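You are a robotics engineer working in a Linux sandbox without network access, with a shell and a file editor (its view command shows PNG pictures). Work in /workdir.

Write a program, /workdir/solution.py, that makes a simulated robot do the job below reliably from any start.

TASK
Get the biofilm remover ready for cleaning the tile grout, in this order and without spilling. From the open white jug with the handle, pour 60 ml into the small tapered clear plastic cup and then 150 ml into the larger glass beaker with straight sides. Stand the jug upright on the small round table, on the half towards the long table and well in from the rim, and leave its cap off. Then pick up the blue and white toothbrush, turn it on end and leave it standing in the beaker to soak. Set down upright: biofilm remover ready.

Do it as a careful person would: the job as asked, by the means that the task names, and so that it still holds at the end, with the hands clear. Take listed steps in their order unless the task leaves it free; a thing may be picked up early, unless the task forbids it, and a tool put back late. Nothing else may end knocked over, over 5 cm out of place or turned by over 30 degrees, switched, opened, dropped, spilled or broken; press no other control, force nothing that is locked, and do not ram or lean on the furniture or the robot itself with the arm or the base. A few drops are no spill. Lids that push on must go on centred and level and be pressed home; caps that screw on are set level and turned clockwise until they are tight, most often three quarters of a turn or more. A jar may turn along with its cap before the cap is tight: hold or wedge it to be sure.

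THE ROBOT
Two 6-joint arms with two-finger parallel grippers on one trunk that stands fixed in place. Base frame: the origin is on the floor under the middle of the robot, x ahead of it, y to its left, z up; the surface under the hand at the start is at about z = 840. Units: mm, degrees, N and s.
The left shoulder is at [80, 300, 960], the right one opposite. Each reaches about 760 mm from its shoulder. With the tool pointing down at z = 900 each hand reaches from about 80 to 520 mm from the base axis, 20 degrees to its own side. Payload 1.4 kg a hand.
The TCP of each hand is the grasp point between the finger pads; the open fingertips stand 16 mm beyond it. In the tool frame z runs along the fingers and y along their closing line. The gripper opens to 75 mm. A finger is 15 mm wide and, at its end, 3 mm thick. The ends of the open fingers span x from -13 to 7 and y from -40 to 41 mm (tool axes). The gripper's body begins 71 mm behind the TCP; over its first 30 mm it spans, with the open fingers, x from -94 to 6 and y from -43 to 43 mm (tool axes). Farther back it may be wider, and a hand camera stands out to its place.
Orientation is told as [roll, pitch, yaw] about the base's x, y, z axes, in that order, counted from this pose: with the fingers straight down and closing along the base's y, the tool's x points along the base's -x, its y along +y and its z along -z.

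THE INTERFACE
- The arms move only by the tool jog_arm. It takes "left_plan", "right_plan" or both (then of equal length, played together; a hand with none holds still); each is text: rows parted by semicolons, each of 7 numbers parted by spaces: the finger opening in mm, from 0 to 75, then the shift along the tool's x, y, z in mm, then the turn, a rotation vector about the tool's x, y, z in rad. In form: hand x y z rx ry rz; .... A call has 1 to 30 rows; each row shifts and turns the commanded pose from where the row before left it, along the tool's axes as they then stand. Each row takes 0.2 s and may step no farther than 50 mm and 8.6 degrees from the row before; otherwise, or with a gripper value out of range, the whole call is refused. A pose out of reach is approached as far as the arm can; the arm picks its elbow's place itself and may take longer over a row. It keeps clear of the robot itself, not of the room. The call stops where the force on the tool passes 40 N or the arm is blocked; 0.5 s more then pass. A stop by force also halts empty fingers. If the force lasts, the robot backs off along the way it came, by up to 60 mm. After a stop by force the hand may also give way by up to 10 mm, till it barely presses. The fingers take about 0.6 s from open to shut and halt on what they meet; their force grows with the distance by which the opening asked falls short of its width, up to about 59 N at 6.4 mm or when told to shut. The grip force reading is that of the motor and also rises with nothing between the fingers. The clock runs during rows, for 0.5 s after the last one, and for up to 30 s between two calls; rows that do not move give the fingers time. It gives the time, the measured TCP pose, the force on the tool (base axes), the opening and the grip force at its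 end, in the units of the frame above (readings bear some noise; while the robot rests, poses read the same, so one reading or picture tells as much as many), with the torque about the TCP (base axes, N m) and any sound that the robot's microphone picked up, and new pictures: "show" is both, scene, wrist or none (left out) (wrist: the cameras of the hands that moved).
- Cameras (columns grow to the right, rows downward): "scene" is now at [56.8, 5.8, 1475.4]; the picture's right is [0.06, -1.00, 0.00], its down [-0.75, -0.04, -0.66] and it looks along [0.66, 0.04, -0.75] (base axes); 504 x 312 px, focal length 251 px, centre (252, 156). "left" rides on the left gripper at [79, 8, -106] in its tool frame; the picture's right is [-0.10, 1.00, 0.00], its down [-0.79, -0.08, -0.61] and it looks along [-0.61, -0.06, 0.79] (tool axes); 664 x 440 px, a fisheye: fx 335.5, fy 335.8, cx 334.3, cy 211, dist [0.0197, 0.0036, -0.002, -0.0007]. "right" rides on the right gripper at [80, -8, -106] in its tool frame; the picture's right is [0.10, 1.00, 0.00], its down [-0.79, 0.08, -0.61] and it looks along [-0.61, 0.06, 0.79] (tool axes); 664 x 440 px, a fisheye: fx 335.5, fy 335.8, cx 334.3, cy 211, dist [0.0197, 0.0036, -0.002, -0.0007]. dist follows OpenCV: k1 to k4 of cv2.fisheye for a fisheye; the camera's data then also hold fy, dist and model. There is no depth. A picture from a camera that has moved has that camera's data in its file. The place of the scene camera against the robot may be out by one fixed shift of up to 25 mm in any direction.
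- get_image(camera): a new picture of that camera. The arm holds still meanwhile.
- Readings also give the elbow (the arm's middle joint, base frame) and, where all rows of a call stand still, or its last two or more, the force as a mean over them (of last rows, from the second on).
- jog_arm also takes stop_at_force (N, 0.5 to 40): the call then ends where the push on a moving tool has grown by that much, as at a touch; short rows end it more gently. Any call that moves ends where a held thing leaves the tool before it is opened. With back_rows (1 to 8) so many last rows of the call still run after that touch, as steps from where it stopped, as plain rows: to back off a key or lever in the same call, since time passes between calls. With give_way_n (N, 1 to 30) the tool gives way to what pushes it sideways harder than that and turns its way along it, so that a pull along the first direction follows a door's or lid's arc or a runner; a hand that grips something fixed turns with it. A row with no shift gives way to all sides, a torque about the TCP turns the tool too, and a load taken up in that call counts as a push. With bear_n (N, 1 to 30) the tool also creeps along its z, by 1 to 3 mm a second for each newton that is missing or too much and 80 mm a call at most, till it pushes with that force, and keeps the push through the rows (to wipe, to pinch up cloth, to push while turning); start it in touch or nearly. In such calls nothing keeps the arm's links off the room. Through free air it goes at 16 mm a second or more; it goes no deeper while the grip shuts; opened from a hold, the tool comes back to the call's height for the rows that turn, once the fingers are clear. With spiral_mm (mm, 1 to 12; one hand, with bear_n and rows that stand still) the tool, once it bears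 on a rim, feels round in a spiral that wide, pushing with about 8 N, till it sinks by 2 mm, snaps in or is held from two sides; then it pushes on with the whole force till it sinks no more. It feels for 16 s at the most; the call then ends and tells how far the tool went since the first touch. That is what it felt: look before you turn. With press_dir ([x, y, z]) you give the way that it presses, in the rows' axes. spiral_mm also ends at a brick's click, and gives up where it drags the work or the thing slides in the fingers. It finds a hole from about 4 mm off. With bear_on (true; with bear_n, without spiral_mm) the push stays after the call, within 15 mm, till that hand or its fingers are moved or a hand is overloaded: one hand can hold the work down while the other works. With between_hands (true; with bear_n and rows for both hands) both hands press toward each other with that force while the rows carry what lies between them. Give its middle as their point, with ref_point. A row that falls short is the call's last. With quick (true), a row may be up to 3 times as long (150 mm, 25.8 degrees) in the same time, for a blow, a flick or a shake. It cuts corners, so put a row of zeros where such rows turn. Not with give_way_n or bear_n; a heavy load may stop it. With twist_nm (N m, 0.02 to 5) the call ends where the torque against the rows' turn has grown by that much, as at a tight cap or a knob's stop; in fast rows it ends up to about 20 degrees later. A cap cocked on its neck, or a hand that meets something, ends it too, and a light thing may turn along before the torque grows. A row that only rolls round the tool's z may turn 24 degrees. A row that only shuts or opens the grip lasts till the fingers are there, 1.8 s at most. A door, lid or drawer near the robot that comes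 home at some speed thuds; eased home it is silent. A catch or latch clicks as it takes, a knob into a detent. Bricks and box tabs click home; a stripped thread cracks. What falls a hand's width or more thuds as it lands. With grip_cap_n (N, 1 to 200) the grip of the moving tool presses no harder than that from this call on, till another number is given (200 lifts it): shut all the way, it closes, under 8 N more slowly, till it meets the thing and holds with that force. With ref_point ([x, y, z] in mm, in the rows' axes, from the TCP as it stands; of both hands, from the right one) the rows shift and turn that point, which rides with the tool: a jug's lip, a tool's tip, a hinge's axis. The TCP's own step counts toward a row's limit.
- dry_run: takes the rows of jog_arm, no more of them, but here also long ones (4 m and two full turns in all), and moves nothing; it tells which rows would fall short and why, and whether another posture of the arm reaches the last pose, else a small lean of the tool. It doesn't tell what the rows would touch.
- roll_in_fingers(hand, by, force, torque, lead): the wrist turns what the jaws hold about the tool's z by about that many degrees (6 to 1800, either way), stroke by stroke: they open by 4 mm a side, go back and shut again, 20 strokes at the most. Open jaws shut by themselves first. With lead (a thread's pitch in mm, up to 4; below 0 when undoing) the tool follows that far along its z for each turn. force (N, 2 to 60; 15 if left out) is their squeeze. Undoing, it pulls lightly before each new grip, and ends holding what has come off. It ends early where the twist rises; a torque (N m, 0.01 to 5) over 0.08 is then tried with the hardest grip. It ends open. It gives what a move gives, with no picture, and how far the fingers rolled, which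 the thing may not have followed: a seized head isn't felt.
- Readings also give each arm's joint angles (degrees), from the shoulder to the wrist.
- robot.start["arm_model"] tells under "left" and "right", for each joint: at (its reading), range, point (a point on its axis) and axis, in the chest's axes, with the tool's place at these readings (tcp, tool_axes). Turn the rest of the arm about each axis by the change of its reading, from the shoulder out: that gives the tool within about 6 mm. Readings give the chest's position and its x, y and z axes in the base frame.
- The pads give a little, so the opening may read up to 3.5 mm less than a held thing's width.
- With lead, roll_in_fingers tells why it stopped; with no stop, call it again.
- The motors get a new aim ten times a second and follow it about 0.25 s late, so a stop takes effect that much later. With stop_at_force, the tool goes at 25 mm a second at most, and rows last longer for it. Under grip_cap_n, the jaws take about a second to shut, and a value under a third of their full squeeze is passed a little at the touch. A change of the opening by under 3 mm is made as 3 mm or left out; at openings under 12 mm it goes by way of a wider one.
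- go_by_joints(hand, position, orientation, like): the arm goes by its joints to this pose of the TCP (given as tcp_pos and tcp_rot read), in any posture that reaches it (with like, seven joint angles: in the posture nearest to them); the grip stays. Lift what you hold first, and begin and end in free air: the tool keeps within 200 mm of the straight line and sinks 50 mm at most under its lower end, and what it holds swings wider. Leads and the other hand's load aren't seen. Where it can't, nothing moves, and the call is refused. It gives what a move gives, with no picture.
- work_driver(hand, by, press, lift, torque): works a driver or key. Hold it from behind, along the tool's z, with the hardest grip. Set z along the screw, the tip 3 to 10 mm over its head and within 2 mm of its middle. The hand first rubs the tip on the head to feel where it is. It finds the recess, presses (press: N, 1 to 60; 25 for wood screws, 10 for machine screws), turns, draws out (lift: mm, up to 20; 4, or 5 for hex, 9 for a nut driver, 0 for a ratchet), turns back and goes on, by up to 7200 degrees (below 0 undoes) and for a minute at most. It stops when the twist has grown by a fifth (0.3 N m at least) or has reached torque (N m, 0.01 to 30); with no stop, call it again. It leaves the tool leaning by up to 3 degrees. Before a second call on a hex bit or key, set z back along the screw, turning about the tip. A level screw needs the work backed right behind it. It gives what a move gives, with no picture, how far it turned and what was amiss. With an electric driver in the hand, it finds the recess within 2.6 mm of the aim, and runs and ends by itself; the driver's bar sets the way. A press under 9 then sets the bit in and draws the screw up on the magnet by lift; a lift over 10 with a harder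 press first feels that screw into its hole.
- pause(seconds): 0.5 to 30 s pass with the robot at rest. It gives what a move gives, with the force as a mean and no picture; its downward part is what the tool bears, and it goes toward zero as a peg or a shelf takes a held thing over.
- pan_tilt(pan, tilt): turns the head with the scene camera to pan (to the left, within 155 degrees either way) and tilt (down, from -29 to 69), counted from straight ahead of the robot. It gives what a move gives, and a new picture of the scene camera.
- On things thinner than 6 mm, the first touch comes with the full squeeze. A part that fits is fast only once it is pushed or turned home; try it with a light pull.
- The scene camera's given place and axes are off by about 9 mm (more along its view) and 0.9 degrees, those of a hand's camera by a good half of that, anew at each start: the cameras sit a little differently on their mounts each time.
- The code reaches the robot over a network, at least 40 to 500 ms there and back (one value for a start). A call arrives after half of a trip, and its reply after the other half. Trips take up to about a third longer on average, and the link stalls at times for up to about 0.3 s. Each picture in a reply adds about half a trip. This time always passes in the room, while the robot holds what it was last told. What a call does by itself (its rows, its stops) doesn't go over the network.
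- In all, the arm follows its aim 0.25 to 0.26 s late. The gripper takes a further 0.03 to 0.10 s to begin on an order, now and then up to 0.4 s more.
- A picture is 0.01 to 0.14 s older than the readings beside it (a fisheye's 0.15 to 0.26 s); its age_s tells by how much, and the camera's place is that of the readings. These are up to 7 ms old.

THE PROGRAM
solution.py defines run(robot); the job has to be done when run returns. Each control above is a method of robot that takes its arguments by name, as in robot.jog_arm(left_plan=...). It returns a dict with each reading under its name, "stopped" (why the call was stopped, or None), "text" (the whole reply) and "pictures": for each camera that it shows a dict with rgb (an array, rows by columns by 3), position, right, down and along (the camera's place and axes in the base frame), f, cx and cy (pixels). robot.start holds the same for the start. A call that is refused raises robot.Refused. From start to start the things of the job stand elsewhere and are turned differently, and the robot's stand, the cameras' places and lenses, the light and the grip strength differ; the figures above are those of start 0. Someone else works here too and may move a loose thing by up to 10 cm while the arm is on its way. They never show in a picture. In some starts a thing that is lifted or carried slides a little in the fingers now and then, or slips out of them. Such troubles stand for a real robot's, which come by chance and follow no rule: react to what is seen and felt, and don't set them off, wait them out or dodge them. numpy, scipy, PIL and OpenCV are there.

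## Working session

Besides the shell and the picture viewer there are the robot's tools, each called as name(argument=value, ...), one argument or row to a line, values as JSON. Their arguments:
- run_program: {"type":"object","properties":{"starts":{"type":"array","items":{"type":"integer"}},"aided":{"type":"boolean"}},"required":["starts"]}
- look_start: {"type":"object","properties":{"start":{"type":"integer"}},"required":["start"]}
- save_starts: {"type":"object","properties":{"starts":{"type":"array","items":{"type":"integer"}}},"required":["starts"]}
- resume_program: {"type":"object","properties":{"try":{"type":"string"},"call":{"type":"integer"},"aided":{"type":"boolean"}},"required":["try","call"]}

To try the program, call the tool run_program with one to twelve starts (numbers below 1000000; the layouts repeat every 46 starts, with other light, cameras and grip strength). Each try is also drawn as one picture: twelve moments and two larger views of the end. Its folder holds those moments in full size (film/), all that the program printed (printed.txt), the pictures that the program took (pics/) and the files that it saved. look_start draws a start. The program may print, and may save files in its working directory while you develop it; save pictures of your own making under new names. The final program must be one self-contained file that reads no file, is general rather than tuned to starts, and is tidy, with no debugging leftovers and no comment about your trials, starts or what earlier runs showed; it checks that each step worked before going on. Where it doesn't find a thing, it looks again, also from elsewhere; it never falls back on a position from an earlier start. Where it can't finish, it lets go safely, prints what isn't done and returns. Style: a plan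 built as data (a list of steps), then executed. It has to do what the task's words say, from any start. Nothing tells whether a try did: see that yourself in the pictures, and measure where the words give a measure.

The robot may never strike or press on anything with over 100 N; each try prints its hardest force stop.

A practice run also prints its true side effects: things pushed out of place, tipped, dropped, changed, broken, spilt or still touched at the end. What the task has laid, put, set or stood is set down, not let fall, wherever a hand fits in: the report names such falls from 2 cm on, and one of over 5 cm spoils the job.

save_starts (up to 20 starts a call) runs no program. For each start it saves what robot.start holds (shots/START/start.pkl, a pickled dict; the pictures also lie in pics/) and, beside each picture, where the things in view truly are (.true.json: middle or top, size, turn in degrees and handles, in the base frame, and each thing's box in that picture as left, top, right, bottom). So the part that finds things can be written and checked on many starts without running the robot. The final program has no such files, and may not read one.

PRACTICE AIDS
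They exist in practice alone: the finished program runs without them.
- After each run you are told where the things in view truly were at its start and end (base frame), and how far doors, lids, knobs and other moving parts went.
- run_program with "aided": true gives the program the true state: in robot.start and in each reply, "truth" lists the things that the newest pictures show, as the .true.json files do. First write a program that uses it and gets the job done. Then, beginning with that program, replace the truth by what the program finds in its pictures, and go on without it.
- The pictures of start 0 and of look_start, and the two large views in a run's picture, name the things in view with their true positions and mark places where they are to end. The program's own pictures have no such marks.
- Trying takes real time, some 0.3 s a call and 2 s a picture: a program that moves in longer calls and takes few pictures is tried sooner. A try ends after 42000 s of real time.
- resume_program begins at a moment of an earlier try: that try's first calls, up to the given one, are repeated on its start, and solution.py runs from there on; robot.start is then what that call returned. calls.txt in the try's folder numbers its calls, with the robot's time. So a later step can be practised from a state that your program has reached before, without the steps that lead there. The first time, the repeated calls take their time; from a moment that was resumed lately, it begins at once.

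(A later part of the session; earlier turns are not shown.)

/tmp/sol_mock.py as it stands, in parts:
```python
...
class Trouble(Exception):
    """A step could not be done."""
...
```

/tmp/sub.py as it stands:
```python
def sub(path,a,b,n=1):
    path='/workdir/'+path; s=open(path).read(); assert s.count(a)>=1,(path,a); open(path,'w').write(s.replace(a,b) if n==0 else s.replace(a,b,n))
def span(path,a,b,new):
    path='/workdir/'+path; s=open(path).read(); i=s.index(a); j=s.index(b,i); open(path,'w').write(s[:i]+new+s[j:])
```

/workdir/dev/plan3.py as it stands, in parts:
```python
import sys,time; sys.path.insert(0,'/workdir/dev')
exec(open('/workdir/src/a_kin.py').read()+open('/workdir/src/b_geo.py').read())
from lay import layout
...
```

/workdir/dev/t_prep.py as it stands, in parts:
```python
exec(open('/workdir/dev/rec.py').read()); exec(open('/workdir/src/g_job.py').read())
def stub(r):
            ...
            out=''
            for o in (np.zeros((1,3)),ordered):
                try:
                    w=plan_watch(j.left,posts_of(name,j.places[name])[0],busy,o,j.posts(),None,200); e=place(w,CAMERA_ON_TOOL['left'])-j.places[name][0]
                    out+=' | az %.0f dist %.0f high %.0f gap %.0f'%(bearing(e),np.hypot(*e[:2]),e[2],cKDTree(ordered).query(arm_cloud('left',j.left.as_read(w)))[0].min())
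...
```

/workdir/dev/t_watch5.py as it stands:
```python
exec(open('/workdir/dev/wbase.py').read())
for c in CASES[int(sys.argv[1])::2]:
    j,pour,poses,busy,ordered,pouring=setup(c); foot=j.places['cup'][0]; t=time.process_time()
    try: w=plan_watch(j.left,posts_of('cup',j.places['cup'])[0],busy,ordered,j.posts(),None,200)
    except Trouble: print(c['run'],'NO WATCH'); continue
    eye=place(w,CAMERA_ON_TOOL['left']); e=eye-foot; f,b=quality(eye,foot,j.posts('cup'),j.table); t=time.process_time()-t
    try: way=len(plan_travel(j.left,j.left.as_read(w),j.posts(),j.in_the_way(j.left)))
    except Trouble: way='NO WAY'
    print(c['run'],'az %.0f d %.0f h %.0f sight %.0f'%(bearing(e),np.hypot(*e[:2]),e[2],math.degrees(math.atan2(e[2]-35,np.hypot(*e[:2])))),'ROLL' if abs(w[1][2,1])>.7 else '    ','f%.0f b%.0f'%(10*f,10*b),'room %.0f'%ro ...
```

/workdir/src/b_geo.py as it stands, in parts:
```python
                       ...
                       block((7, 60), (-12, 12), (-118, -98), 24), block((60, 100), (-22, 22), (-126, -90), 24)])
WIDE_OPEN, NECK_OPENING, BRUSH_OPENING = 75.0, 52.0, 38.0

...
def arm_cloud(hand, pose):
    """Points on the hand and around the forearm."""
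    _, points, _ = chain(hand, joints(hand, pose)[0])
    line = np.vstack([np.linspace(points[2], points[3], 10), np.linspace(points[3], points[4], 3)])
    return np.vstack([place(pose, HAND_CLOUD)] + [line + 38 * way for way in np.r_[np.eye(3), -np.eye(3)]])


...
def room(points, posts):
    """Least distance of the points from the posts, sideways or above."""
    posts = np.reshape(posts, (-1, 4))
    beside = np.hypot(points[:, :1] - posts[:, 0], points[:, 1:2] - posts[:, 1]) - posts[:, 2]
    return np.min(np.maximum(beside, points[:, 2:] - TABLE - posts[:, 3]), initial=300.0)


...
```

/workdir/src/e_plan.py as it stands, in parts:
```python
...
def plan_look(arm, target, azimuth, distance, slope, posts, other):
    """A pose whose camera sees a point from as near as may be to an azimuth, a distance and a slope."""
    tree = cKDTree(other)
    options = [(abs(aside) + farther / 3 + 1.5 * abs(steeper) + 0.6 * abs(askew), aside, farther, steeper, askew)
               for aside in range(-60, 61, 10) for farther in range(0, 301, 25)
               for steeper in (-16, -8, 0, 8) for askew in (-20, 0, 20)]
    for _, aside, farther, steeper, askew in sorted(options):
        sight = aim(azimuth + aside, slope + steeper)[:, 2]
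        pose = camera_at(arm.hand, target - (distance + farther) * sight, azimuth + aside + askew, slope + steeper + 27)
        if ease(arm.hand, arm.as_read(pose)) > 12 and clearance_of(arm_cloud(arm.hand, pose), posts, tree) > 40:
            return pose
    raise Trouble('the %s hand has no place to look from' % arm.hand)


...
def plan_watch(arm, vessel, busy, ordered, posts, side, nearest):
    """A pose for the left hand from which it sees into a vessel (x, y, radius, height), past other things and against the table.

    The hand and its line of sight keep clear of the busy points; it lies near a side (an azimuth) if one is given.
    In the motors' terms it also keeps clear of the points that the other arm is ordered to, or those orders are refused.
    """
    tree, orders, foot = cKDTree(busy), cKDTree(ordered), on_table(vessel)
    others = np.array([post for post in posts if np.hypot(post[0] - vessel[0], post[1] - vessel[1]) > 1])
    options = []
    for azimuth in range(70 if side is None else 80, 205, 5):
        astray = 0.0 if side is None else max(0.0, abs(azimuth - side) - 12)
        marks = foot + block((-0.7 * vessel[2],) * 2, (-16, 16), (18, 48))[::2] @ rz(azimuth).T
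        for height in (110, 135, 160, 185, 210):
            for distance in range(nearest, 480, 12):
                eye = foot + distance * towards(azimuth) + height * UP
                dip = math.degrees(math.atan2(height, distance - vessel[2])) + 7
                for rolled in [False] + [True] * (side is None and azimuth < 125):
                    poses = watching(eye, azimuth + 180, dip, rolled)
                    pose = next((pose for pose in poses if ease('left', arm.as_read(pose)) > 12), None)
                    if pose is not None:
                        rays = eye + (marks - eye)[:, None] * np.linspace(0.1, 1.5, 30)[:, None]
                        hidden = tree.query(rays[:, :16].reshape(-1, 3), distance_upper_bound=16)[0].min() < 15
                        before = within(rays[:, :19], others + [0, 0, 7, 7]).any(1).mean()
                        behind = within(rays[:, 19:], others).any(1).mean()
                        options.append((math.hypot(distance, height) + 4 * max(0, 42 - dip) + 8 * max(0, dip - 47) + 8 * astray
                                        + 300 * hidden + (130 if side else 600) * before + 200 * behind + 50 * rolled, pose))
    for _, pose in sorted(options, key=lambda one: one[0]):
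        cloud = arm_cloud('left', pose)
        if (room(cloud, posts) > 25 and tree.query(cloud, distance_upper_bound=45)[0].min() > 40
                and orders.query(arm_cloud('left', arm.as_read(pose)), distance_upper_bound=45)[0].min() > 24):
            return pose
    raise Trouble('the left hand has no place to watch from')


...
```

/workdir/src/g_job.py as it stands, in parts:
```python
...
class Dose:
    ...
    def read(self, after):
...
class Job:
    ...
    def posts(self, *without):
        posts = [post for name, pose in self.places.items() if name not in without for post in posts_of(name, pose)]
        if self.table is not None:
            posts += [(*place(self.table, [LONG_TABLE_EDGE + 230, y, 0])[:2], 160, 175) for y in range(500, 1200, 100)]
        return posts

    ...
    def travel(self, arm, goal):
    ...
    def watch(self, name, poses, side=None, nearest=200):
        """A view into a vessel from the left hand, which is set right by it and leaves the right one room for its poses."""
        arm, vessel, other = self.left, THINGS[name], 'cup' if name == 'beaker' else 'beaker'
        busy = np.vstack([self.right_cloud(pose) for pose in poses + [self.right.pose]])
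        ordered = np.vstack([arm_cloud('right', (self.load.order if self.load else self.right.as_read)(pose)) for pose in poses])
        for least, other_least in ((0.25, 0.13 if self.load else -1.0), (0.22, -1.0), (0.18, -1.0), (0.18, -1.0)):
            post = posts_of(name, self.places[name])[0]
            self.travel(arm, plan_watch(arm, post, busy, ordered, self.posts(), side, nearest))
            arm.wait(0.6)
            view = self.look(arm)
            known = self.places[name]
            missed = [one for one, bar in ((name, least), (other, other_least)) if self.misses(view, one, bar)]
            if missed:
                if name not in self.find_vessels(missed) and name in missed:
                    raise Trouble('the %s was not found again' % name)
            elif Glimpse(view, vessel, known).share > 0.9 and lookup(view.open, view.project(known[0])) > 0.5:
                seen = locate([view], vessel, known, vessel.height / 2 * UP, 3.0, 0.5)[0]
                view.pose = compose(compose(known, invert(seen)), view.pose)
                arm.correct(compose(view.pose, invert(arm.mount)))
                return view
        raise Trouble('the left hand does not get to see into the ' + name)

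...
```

```bash
cd /workdir; python3 - <<'E'
exec(open('/tmp/sub.py').read())
J='src/g_job.py'; P='src/e_plan.py'
sub(P,'''                        options.append((math.hypot(distance, height) + 4 * max(0, 42 - dip) + 8 * max(0, dip - 47) + 8 * astray
                                        + 300 * hidden + (130 if side else 600) * before + 200 * behind + 50 * rolled, pose))
    for _, pose in sorted(options, key=lambda one: one[0]):
        cloud = arm_cloud('left', pose)
        if (room(cloud, posts) > 25 and''','''                        cost = (math.hypot(distance, height) + 4 * max(0, 42 - dip) + 8 * max(0, dip - 47) + 8 * astray
                                + 300 * hidden + (130 if side else 600) * before + 200 * behind)
                        options.append((cost + rolled * (50 + abs(azimuth - 82) / 2), pose, rolled))
    for _, pose, rolled in sorted(options, key=lambda one: one[0]):
        cloud = arm_cloud('left', pose)
        if (room(cloud, posts) > 25 + 7 * rolled and''')
sub(P,'''            return pose
    raise Trouble('the left hand has no place to watch from')''','''            return pose, NARROW_OPENING if rolled else WIDE_OPEN
    raise Trouble('the left hand has no place to watch from')''')
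sub(P,'''    """A pose for the left hand from which it sees into a vessel (x, y, radius, height), past other things and against the table.
''','''    """Pose and opening with which the left hand sees into a vessel (x, y, radius), past other things and against the table.
''')
sub(P,"for height in (110, 135, 160, 185, 210):","for height in (110, 135, 160, 188, 212):")
sub('src/b_geo.py','WIDE_OPEN, NECK_OPENING, BRUSH_OPENING = 75.0, 52.0, 38.0','WIDE_OPEN, NECK_OPENING, BRUSH_OPENING, NARROW_OPENING = 75.0, 52.0, 38.0, 16.0')
sub(J,'''            self.travel(arm, plan_watch(arm, post, busy, ordered, self.posts(), side, nearest))
''','''            pose, arm.opening = plan_watch(arm, post, busy, ordered, self.posts(), side, nearest)
            self.travel(arm, pose)
''')
E
sed -i "s/try: w=plan_watch(\(.*\))$/try: w=plan_watch(\1)[0]/" dev/t_watch5.py; sed -i 's/None,200); e=place/None,200)[0]; e=place/; s/for o in (np.zeros((1,3)),ordered)/for o in (ordered,)/' dev/t_prep.py
(python3 dev/t_watch5.py 0 > /tmp/a.txt & python3 dev/t_watch5.py 1 > /tmp/b.txt; wait); sort /tmp/a.txt /tmp/b.txt | cut -c1-100; python3 dev/t_prep.py '033*' | grep beaker; grep -h "WATCH beaker" runs/033*/log.txt | sed 's/.*## //; s/cpu.*//' | awk '$6<280'
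```

```text
028_start17 az 80 d 248 h 188 sight 32 ROLL f0 b0 room 38 q [ -9.  61.  58. -29.  75.  90.] way 20 c
028_start21 az 80 d 248 h 188 sight 32 ROLL f0 b0 room 38 q [ -6.  56.  68. -34.  78.  90.] way 17 c
028_start22 az 80 d 248 h 188 sight 32 ROLL f0 b0 room 35 q [-15.  66.  49. -25.  69.  90.] way 20 c
028_start25 az 80 d 248 h 188 sight 32 ROLL f0 b0 room 38 q [  0.  49.  82. -41.  77.  90.] way 21 c
028_start27 az 75 d 236 h 135 sight 23 ROLL f0 b2 room 36 q [ -0.  89.  14. -13.  82.  90.] way 20 c
028_start29 az 85 d 248 h 188 sight 32 ROLL f0 b0 room 42 q [ -5.  72.  36. -19.  74.  90.] way 19 c
028_start36 az 95 d 212 h 160 sight 31 ROLL f0 b0 room 33 q [ -8.  62.  64. -35.  61.  90.] way 24 c
028_start4 az 85 d 260 h 188 sight 30 ROLL f0 b0 room 35 q [-13.  66.  49. -25.  66.  90.] way 19 cp
028_start41 az 80 d 248 h 188 sight 32 ROLL f0 b0 room 35 q [ -9.  68.  45. -23.  68.  90.] way 18 c
028_start43 az 80 d 248 h 188 sight 32 ROLL f0 b0 room 34 q [ -9.  58.  65. -33.  75.  90.] way 21 c
028_start44 az 95 d 212 h 160 sight 31 ROLL f0 b0 room 36 q [ -6.  55.  77. -42.  63.  90.] way 17 c
028_start7 az 80 d 248 h 188 sight 32 ROLL f0 b0 room 38 q [ -7.  54.  72. -36.  77.  90.] way 21 cp
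030_start50 az 85 d 260 h 188 sight 30 ROLL f0 b0 room 35 q [-13.  62.  57. -29.  66.  90.] way 18 c
030_start64 az 80 d 248 h 188 sight 32 ROLL f0 b1 room 32 q [-10.  66.  48. -24.  74.  90.] way 18 c
030_start69 az 90 d 248 h 188 sight 32 ROLL f0 b0 room 34 q [ -5.  51.  77. -38.  69.  90.] way 19 c
030_start70 az 80 d 248 h 188 sight 32 ROLL f0 b0 room 38 q [ -8.  59.  62. -31.  76.  90.] way 20 c
030_start76 az 105 d 272 h 160 sight 25 ROLL f0 b3 room 32 q [ -3.  47.  93. -50.  56.  90.] way 20 
030_start81 az 80 d 248 h 188 sight 32 ROLL f0 b0 room 38 q [  1.  55.  69. -35.  78.  90.] way 18 c
030_start82 az 95 d 212 h 160 sight 31 ROLL f0 b0 room 33 q [ -9.  64.  58. -33.  60.  90.] way 17 c
030_start84 az 85 d 248 h 188 sight 32 ROLL f0 b0 room 44 q [-13.  49.  82. -41.  66.  90.] way 18 c
030_start85 az 85 d 224 h 135 sight 24 ROLL f0 b5 room 32 q [ -6.  73.  46. -29.  73.  90.] way 18 c
030_start86 az 80 d 248 h 188 sight 32 ROLL f0 b0 room 35 q [ -2.  51.  77. -38.  75.  90.] way 16 c
030_start88 az 90 d 236 h 188 sight 33 ROLL f0 b2 room 35 q [-12.  72.  36. -18.  62.  90.] way 16 c
030_start91 az 80 d 248 h 188 sight 32 ROLL f0 b0 room 35 q [ -5.  68.  44. -22.  79.  90.] way 19 c
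031_start50 az 85 d 260 h 188 sight 30 ROLL f0 b0 room 35 q [-13.  62.  57. -29.  66.  90.] way 19 c
031_start55 az 95 d 224 h 188 sight 34 ROLL f0 b0 room 38 q [ -3.  63.  54. -27.  66.  90.] way 17 c
031_start58 az 80 d 248 h 188 sight 32 ROLL f0 b0 room 35 q [ -9.  60.  61. -31.  75.  90.] way 19 c
031_start64 az 80 d 260 h 188 sight 30 ROLL f0 b1 room 35 q [ -9.  66.  48. -24.  75.  90.] way 18 c
031_start70 az 80 d 248 h 188 sight 32 ROLL f0 b0 room 37 q [ -8.  58.  64. -32.  76.  90.] way 20 c
031_start73 az 75 d 236 h 135 sight 23 ROLL f0 b2 room 39 q [  0.  76.  41. -27.  82.  90.] way 18 c
031_start79 az 105 d 308 h 212 sight 30 ROLL f0 b3 room 37 q [ -3.  40.  92. -42.  56.  90.] way 17 
031_start80 az 135 d 368 h 212 sight 26      f0 b0 room 94 q [-5. 32. 59. 46. 30. 28.] way 2 cpu 1.9
031_start82 az 95 d 212 h 160 sight 31 ROLL f0 b0 room 33 q [ -9.  65.  58. -32.  60.  90.] way 17 c
031_start85 az 85 d 224 h 160 sight 29 ROLL f0 b4 room 32 q [ -6.  72.  44. -25.  73.  90.] way 17 c
031_start86 az 80 d 248 h 188 sight 32 ROLL f0 b0 room 35 q [ -2.  52.  76. -38.  75.  90.] way 18 c
031_start91 az 80 d 248 h 188 sight 32 ROLL f0 b0 room 35 q [ -5.  69.  44. -22.  79.  90.] way 19 c
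032_start101 az 90 d 200 h 188 sight 37 ROLL f0 b0 room 35 q [ -5.  69.  43. -22.  69.  90.] way 18 
032_start105 az 95 d 248 h 188 sight 32 ROLL f0 b0 room 45 q [ -8.  59.  63. -31.  61.  90.] way 17 
032_start110 az 85 d 260 h 188 sight 30 ROLL f0 b2 room 35 q [ -9.  56.  68. -34.  70.  90.] way 19 
032_start119 az 80 d 236 h 135 sight 23 ROLL f0 b3 room 32 q [  1.  74.  44. -29.  85.  90.] way 21 
032_start122 az 135 d 380 h 212 sight 25      f0 b0 room 98 q [-6. 29. 63. 43. 30. 27.] way 3 cpu 2.
032_start125 az 90 d 224 h 188 sight 34 ROLL f0 b3 room 35 q [ -8.  61.  58. -29.  66.  90.] way 18 
032_start131 az 100 d 284 h 212 sight 32 ROLL f0 b3 room 44 q [ -6.  44.  84. -39.  58.  90.] way 17
032_start135 az 80 d 248 h 188 sight 32 ROLL f0 b0 room 39 q [ -8.  62.  56. -28.  76.  90.] way 21 
032_start92 az 95 d 248 h 188 sight 32 ROLL f0 b0 room 45 q [ -6.  42.  94. -46.  63.  90.] way 18 c
032_start94 az 100 d 284 h 212 sight 32 ROLL f0 b3 room 43 q [ -8.  54.  67. -30.  56.  90.] way 18 
032_start95 az 85 d 248 h 188 sight 32 ROLL f0 b0 room 42 q [ -5.  60.  60. -30.  74.  90.] way 22 c
032_start99 az 80 d 248 h 188 sight 32 ROLL f0 b0 room 38 q [ -6.  54.  72. -36.  78.  90.] way 21 c
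033_start200 az 80 d 248 h 188 sight 32 ROLL f0 b0 room 38 q [-14.  61.  59. -30.  70.  90.] way 18 
033_start204 az 80 d 212 h 188 sight 36 ROLL f0 b1 room 34 q [ -9.  68.  46. -23.  75.  90.] way 17 
033_start208 az 80 d 248 h 188 sight 32 ROLL f0 b0 room 38 q [ -9.  60.  61. -30.  75.  90.] way 21 
033_start212 az 75 d 248 h 188 sight 32 ROLL f0 b0 room 35 q [ -9.  73.  35. -18.  80.  90.] way 19 
033_start216 az 90 d 224 h 188 sight 34 ROLL f0 b2 room 32 q [-13.  71.  39. -20.  61.  90.] way 16 
033_start220 az 95 d 212 h 160 sight 31 ROLL f0 b0 room 33 q [ -9.  64.  60. -34.  60.  90.] way 18 
033_start224 az 80 d 248 h 188 sight 32 ROLL f0 b0 room 36 q [ -0.  52.  75. -37.  77.  90.] way 18 
033_start228 az 95 d 224 h 160 sight 29 ROLL f0 b0 room 34 q [ -5.  55.  78. -42.  64.  90.] way 17 
033_start232 az 95 d 248 h 188 sight 32 ROLL f0 b3 room 41 q [ -9.  62.  56. -28.  60.  90.] way 18 
033_start236 az 95 d 224 h 188 sight 34 ROLL f0 b0 room 38 q [-10.  68.  45. -23.  59.  90.] way 18 
033_start240 az 120 d 236 h 160 sight 28      f0 b0 room 30 q [-17.  40.  57.  46.  29.  34.] way 1 
033_start244 az 90 d 236 h 188 sight 33 ROLL f0 b1 room 35 q [-12.  67.  46. -23.  62.  90.] way 19 
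start200 102 beaker side 90 head -5 z 121 short 0 spare 45  | az 100 dist 224 high 110 gap 43 5s
start204 71 beaker side 90 head 16 z 121 short 0 spare 50  | az 105 dist 212 high 110 gap 63 6s
start208 172 beaker side 90 head -1 z 121 short 0 spare 54  | az 80 dist 200 high 110 gap 34 4s
start212 92 beaker side 90 head 1 z 121 short 0 spare 63  | az 80 dist 200 high 110 gap 78 4s
start216 80 beaker side 90 head 17 z 121 short 0 spare 58  | az 120 dist 224 high 110 gap 55 6s
start220 102 beaker side 90 head 21 z 121 short 0 spare 38  | az 120 dist 212 high 110 gap 71 4s
start224 81 beaker side 90 head -11 z 121 short 0 spare 26  | az 80 dist 212 high 110 gap 44 4s
start228 133 beaker side 90 head 18 z 121 short 0 spare 51  | az 105 dist 212 high 110 gap 79 4s
start236 80 beaker side 90 head 21 z 121 short 0 spare 52  | az 115 dist 212 high 110 gap 44 4s
start240 88 beaker side 95 head -11 z 121 short 0 spare 30  | az 120 dist 284 high 135 gap 49 4s
start244 116 beaker side 90 head 14 z 121 short 0 spare 57  | az 115 dist 212 high 110 gap 38 4s
WATCH beaker az 100 dist 218 high 116 
WATCH beaker az 106 dist 210 high 117 
WATCH beaker az 103 dist 246 high 95 
WATCH beaker az 106 dist 226 high 120 
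WATCH beaker az 119 dist 212 high 112 
WATCH beaker az 119 dist 214 high 113 
WATCH beaker az 105 dist 259 high 119 
WATCH beaker az 106 dist 220 high 112 
WATCH beaker az 115 dist 212 high 116 
WATCH beaker az 111 dist 267 high 141 
WATCH beaker az 116 dist 218 high 113 
```

```bash
cd /workdir; wc -l src/*.py; cat dev/mk.sh; cat dev/aid2.py; cat dev/log1.py
```

```text
   163 src/a_kin.py
   116 src/b_geo.py
   222 src/c_vis.py
   413 src/d_things.py
   161 src/d_x_gauge.py
   456 src/e_plan.py
   168 src/f_arm.py
   749 src/g_job.py
  2448 total
#!/bin/bash
# mk.sh WATCHDOG extra.py...   builds solution.py with dev hooks
cd /workdir; W=$1; shift
(cat src/[a-z]_*.py; echo; echo "WATCHDOG=$W"; cat dev/hooks.py; for f in "$@"; do cat dev/$f; done) > solution.py
# perception replaced by truth: for the mock only
def _find(s,name,views,radius=None): s.places[name]=true_pose(s.robot,name); return True
def _find_table(v): return (true_pose(SPY[0],'beaker')[0]+[72,-228,0],rz(45)),1.0
SPY=[]; _i3=Job.__init__
def _init3(s,robot): _i3(s,robot); SPY.append(robot)
Job.__init__=_init3; Job.find=_find; find_table=_find_table
match_level=lambda v,p:(v.pose,0.0); register=lambda *a:(0.0,0.0); time.sleep=lambda x:None
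Job.close_look=lambda s,*a: True
Gauge.is_gone=lambda s,v: False
nudge=lambda v,t,p,d:(p,1.0); locate=lambda v,t,p,*a:(p,1.0)
Job.brush_stands=lambda s: True
def _dose(s,pour,gauge,amount):
    d=Dose(s,pour,gauge,amount); d.sleep=lambda x:None; d.read(0); d.tip(pour.onset+2); d.tip(pour.onset+8); d.tip(pour.onset-3); s.poured[pour.name]=amount; d.onset()
Job.dose=_dose
# logging of perception against the truth (where aided)
_J=[]; _i4=Job.__init__
def _init4(s,robot): _i4(s,robot); _J.append(s)
Job.__init__=_init4
def _name(t): return ([k for k,v in THINGS.items() if v is t]+['held brush'])[0]
def _err(name,pose):
    try: t=true_pose(_J[0].robot,name)
    except Exception: return ''
    return 'err %s %s'%((pose[0]-t[0])[:2],'' if THINGS[name].round else '%.0f'%wrap(heading_of(pose)-heading_of(t)))
def _wrap(name,say,owner=None):
    f=getattr(owner,name) if owner else globals()[name]
    def g(*a,**k):
        t=time.process_time(); r=f(*a,**k)
        try: print('      .',name,say(r,*a,**k),'cpu %.1f'%(time.process_time()-t))
        except Exception as e: print('      .',name,'log failed',repr(e))
        return r
    setattr(owner,name,g) if owner else globals().__setitem__(name,g)
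_wrap('find_table',lambda r,v:'%s %.0f %.2f'%(r[0][0],heading_of(r[0]),r[1]))
_vi=View.__init__
def _vi2(s,p): _vi(s,p); s.reported=s.pose
View.__init__=_vi2
_wrap('register',lambda r,v,t,d:'%.2f %.2f turn %s shift %s'%(*r,turn_of(v.pose[1]@v.reported[1].T),v.pose[0]-v.reported[0]))
_wrap('misses',lambda r,s,v,n,l:'%s %s'%(n,'## MISSED' if r else False),Job)
_wrap('nudge',lambda r,v,t,p,d:'glimpse %.2f'%r[1] if isinstance(t,Glimpse) else '%s %.2f moved %s %s'%(_name(t),r[1],(r[0][0]-p[0])[:2],_err(_name(t),r[0])))
_wrap('search',lambda r,v,t,*a:'%s %.2f %s'%(_name(t),r[1],_err(_name(t),r[0])))
_wrap('locate',lambda r,v,t,p,*a:'%s %.2f moved %s turn %s'%(_name(t),r[1],place(r[0],a[0])-place(p,a[0]),'' if t.round else turn_of(r[0][1]@p[1].T)))
_wrap('fuse',lambda r,s,d:'%s from %s'%(r,[x[0] for x in s]))
_wrap('find',lambda r,s,n,*a:'%s %s %s'%(n,r,_err(n,s.places[n]) if r else ''),Job)
_wrap('close_look',lambda r,s,*a:'%s offset %s'%(r,s.right.offset),Job)
_wrap('brush_stands',lambda r,s:r,Job)
def _lip(r,s,pour,*a):
    if not s.robot.truth: return '## LIP %s'%r
    t=true_jug(s.robot,s.load.pose[1]); b=s.load.pose; l=lip_on_jug(pour.side); v=true_pose(s.robot,pour.name)[0]
    return '## LIP %s true lip-vessel %s believed-true %s tilt %.1f true %.1f turn err %s'%(pour.name,place(t,l)-v,place(b,l)-s.places[pour.name][0]-place(t,l)+v,s.stance(pour.side).tilt,math.degrees(math.acos(t[1][2,2])),turn_of(b[1]@t[1].T))
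_wrap('sight_lip',_lip,Job)
_wrap('prepare',lambda r,s,n:'## PLAN %s side %d heading %.0f lip z %.0f onset %.1f grip %s'%(n,r[0].side,r[0].heading,r[0].lip[2]-TABLE,r[0].onset,s.load.grip[0]),Job)
_att=Job.attempt
def _att2(s,step,args): print('##',step.__name__,args); return _att(s,step,args)
Job.attempt=_att2
_ti=Trouble.__init__
def _ti2(s,*a): _ti(s,*a); print('## TROUBLE',*a)
Trouble.__init__=_ti2
def _di(s,*a): print('## DROPPED')
Dropped.__init__=_di
_wrap('see_load',lambda r,s,*a:'%s grip %s pivot %s'%(r,s.load.grip[0],turn_of(s.load.grip[1]@aim(0,0).T)),Job)
def _gone(r,s,v): return '%s %.3f'%(r,np.percentile((s.redness(v,s.foot)-s.stood).mean(0),75))+' ## GONE'*bool(r)
_wrap('is_gone',_gone,Gauge)
def _watch(r,s,name,busy,*a):
    e=compose(s.left.pose,(CAMERA_ON_TOOL['left'],np.eye(3)))[0]-s.places[name][0]; s.tag=(name,'watch'); s.gauges=getattr(s,'gauges',[])+[r]
    return '## WATCH %s az %.0f dist %.0f high %.0f'%(name,bearing(e),np.hypot(*e[:2]),e[2])
_wrap('watch',_watch,Job)
def _read(r,s,after):
    f=s.flow; vol,fit=s.gauge.volumes,s.gauge.last; s.job.tag=(s.pour.name,f.tilt)
    _REC[-1].update(dose=dict(name=s.pour.name,when=f.time,tilts=list(f.tilts),trip=s.trip,poured=s.job.poured[s.pour.name],onset=s.pour.onset,m=s.pour.ml_a_degree,side=s.pour.side,vol=vol,fit=fit))
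    return '## READ t %.2f tilt %.1f best %.0f (%.2f) poured %.1f [%.0f %.0f] stream %.1f onset %.1f k %.2f'%(f.time,f.tilt,vol[fit.argmax()],fit.max(),f.likely(f.poured),f.likely(f.poured,.1),f.likely(f.poured,.9),f.likely(f.stream(f.tilt,f.poured)),f.likely(f.onset),1000*f.likely(f.freeness))
_gr=Gauge.read
def _gr2(s,*a): s.last=_gr(s,*a); return s.last
Gauge.read=_gr2
_wrap('read',_read,Dose)
def _tip(r,s,tilt):
    j=s.job; out='## TIP %.1f got %.1f trip %.2f'%(tilt,s.flow.tilt,s.trip)
    if j.robot.truth:
        t=true_jug(j.robot,j.load.pose[1]); d=place(t,lip_on_jug(s.pour.side))-true_pose(j.robot,s.pour.name)[0]
        out+=' true %.1f lip ahead/aside/z %s'%(math.degrees(math.acos(t[1][2,2])),d@rz(s.pour.heading+s.pour.side))
    return out
_wrap('tip',_tip,Dose)
```

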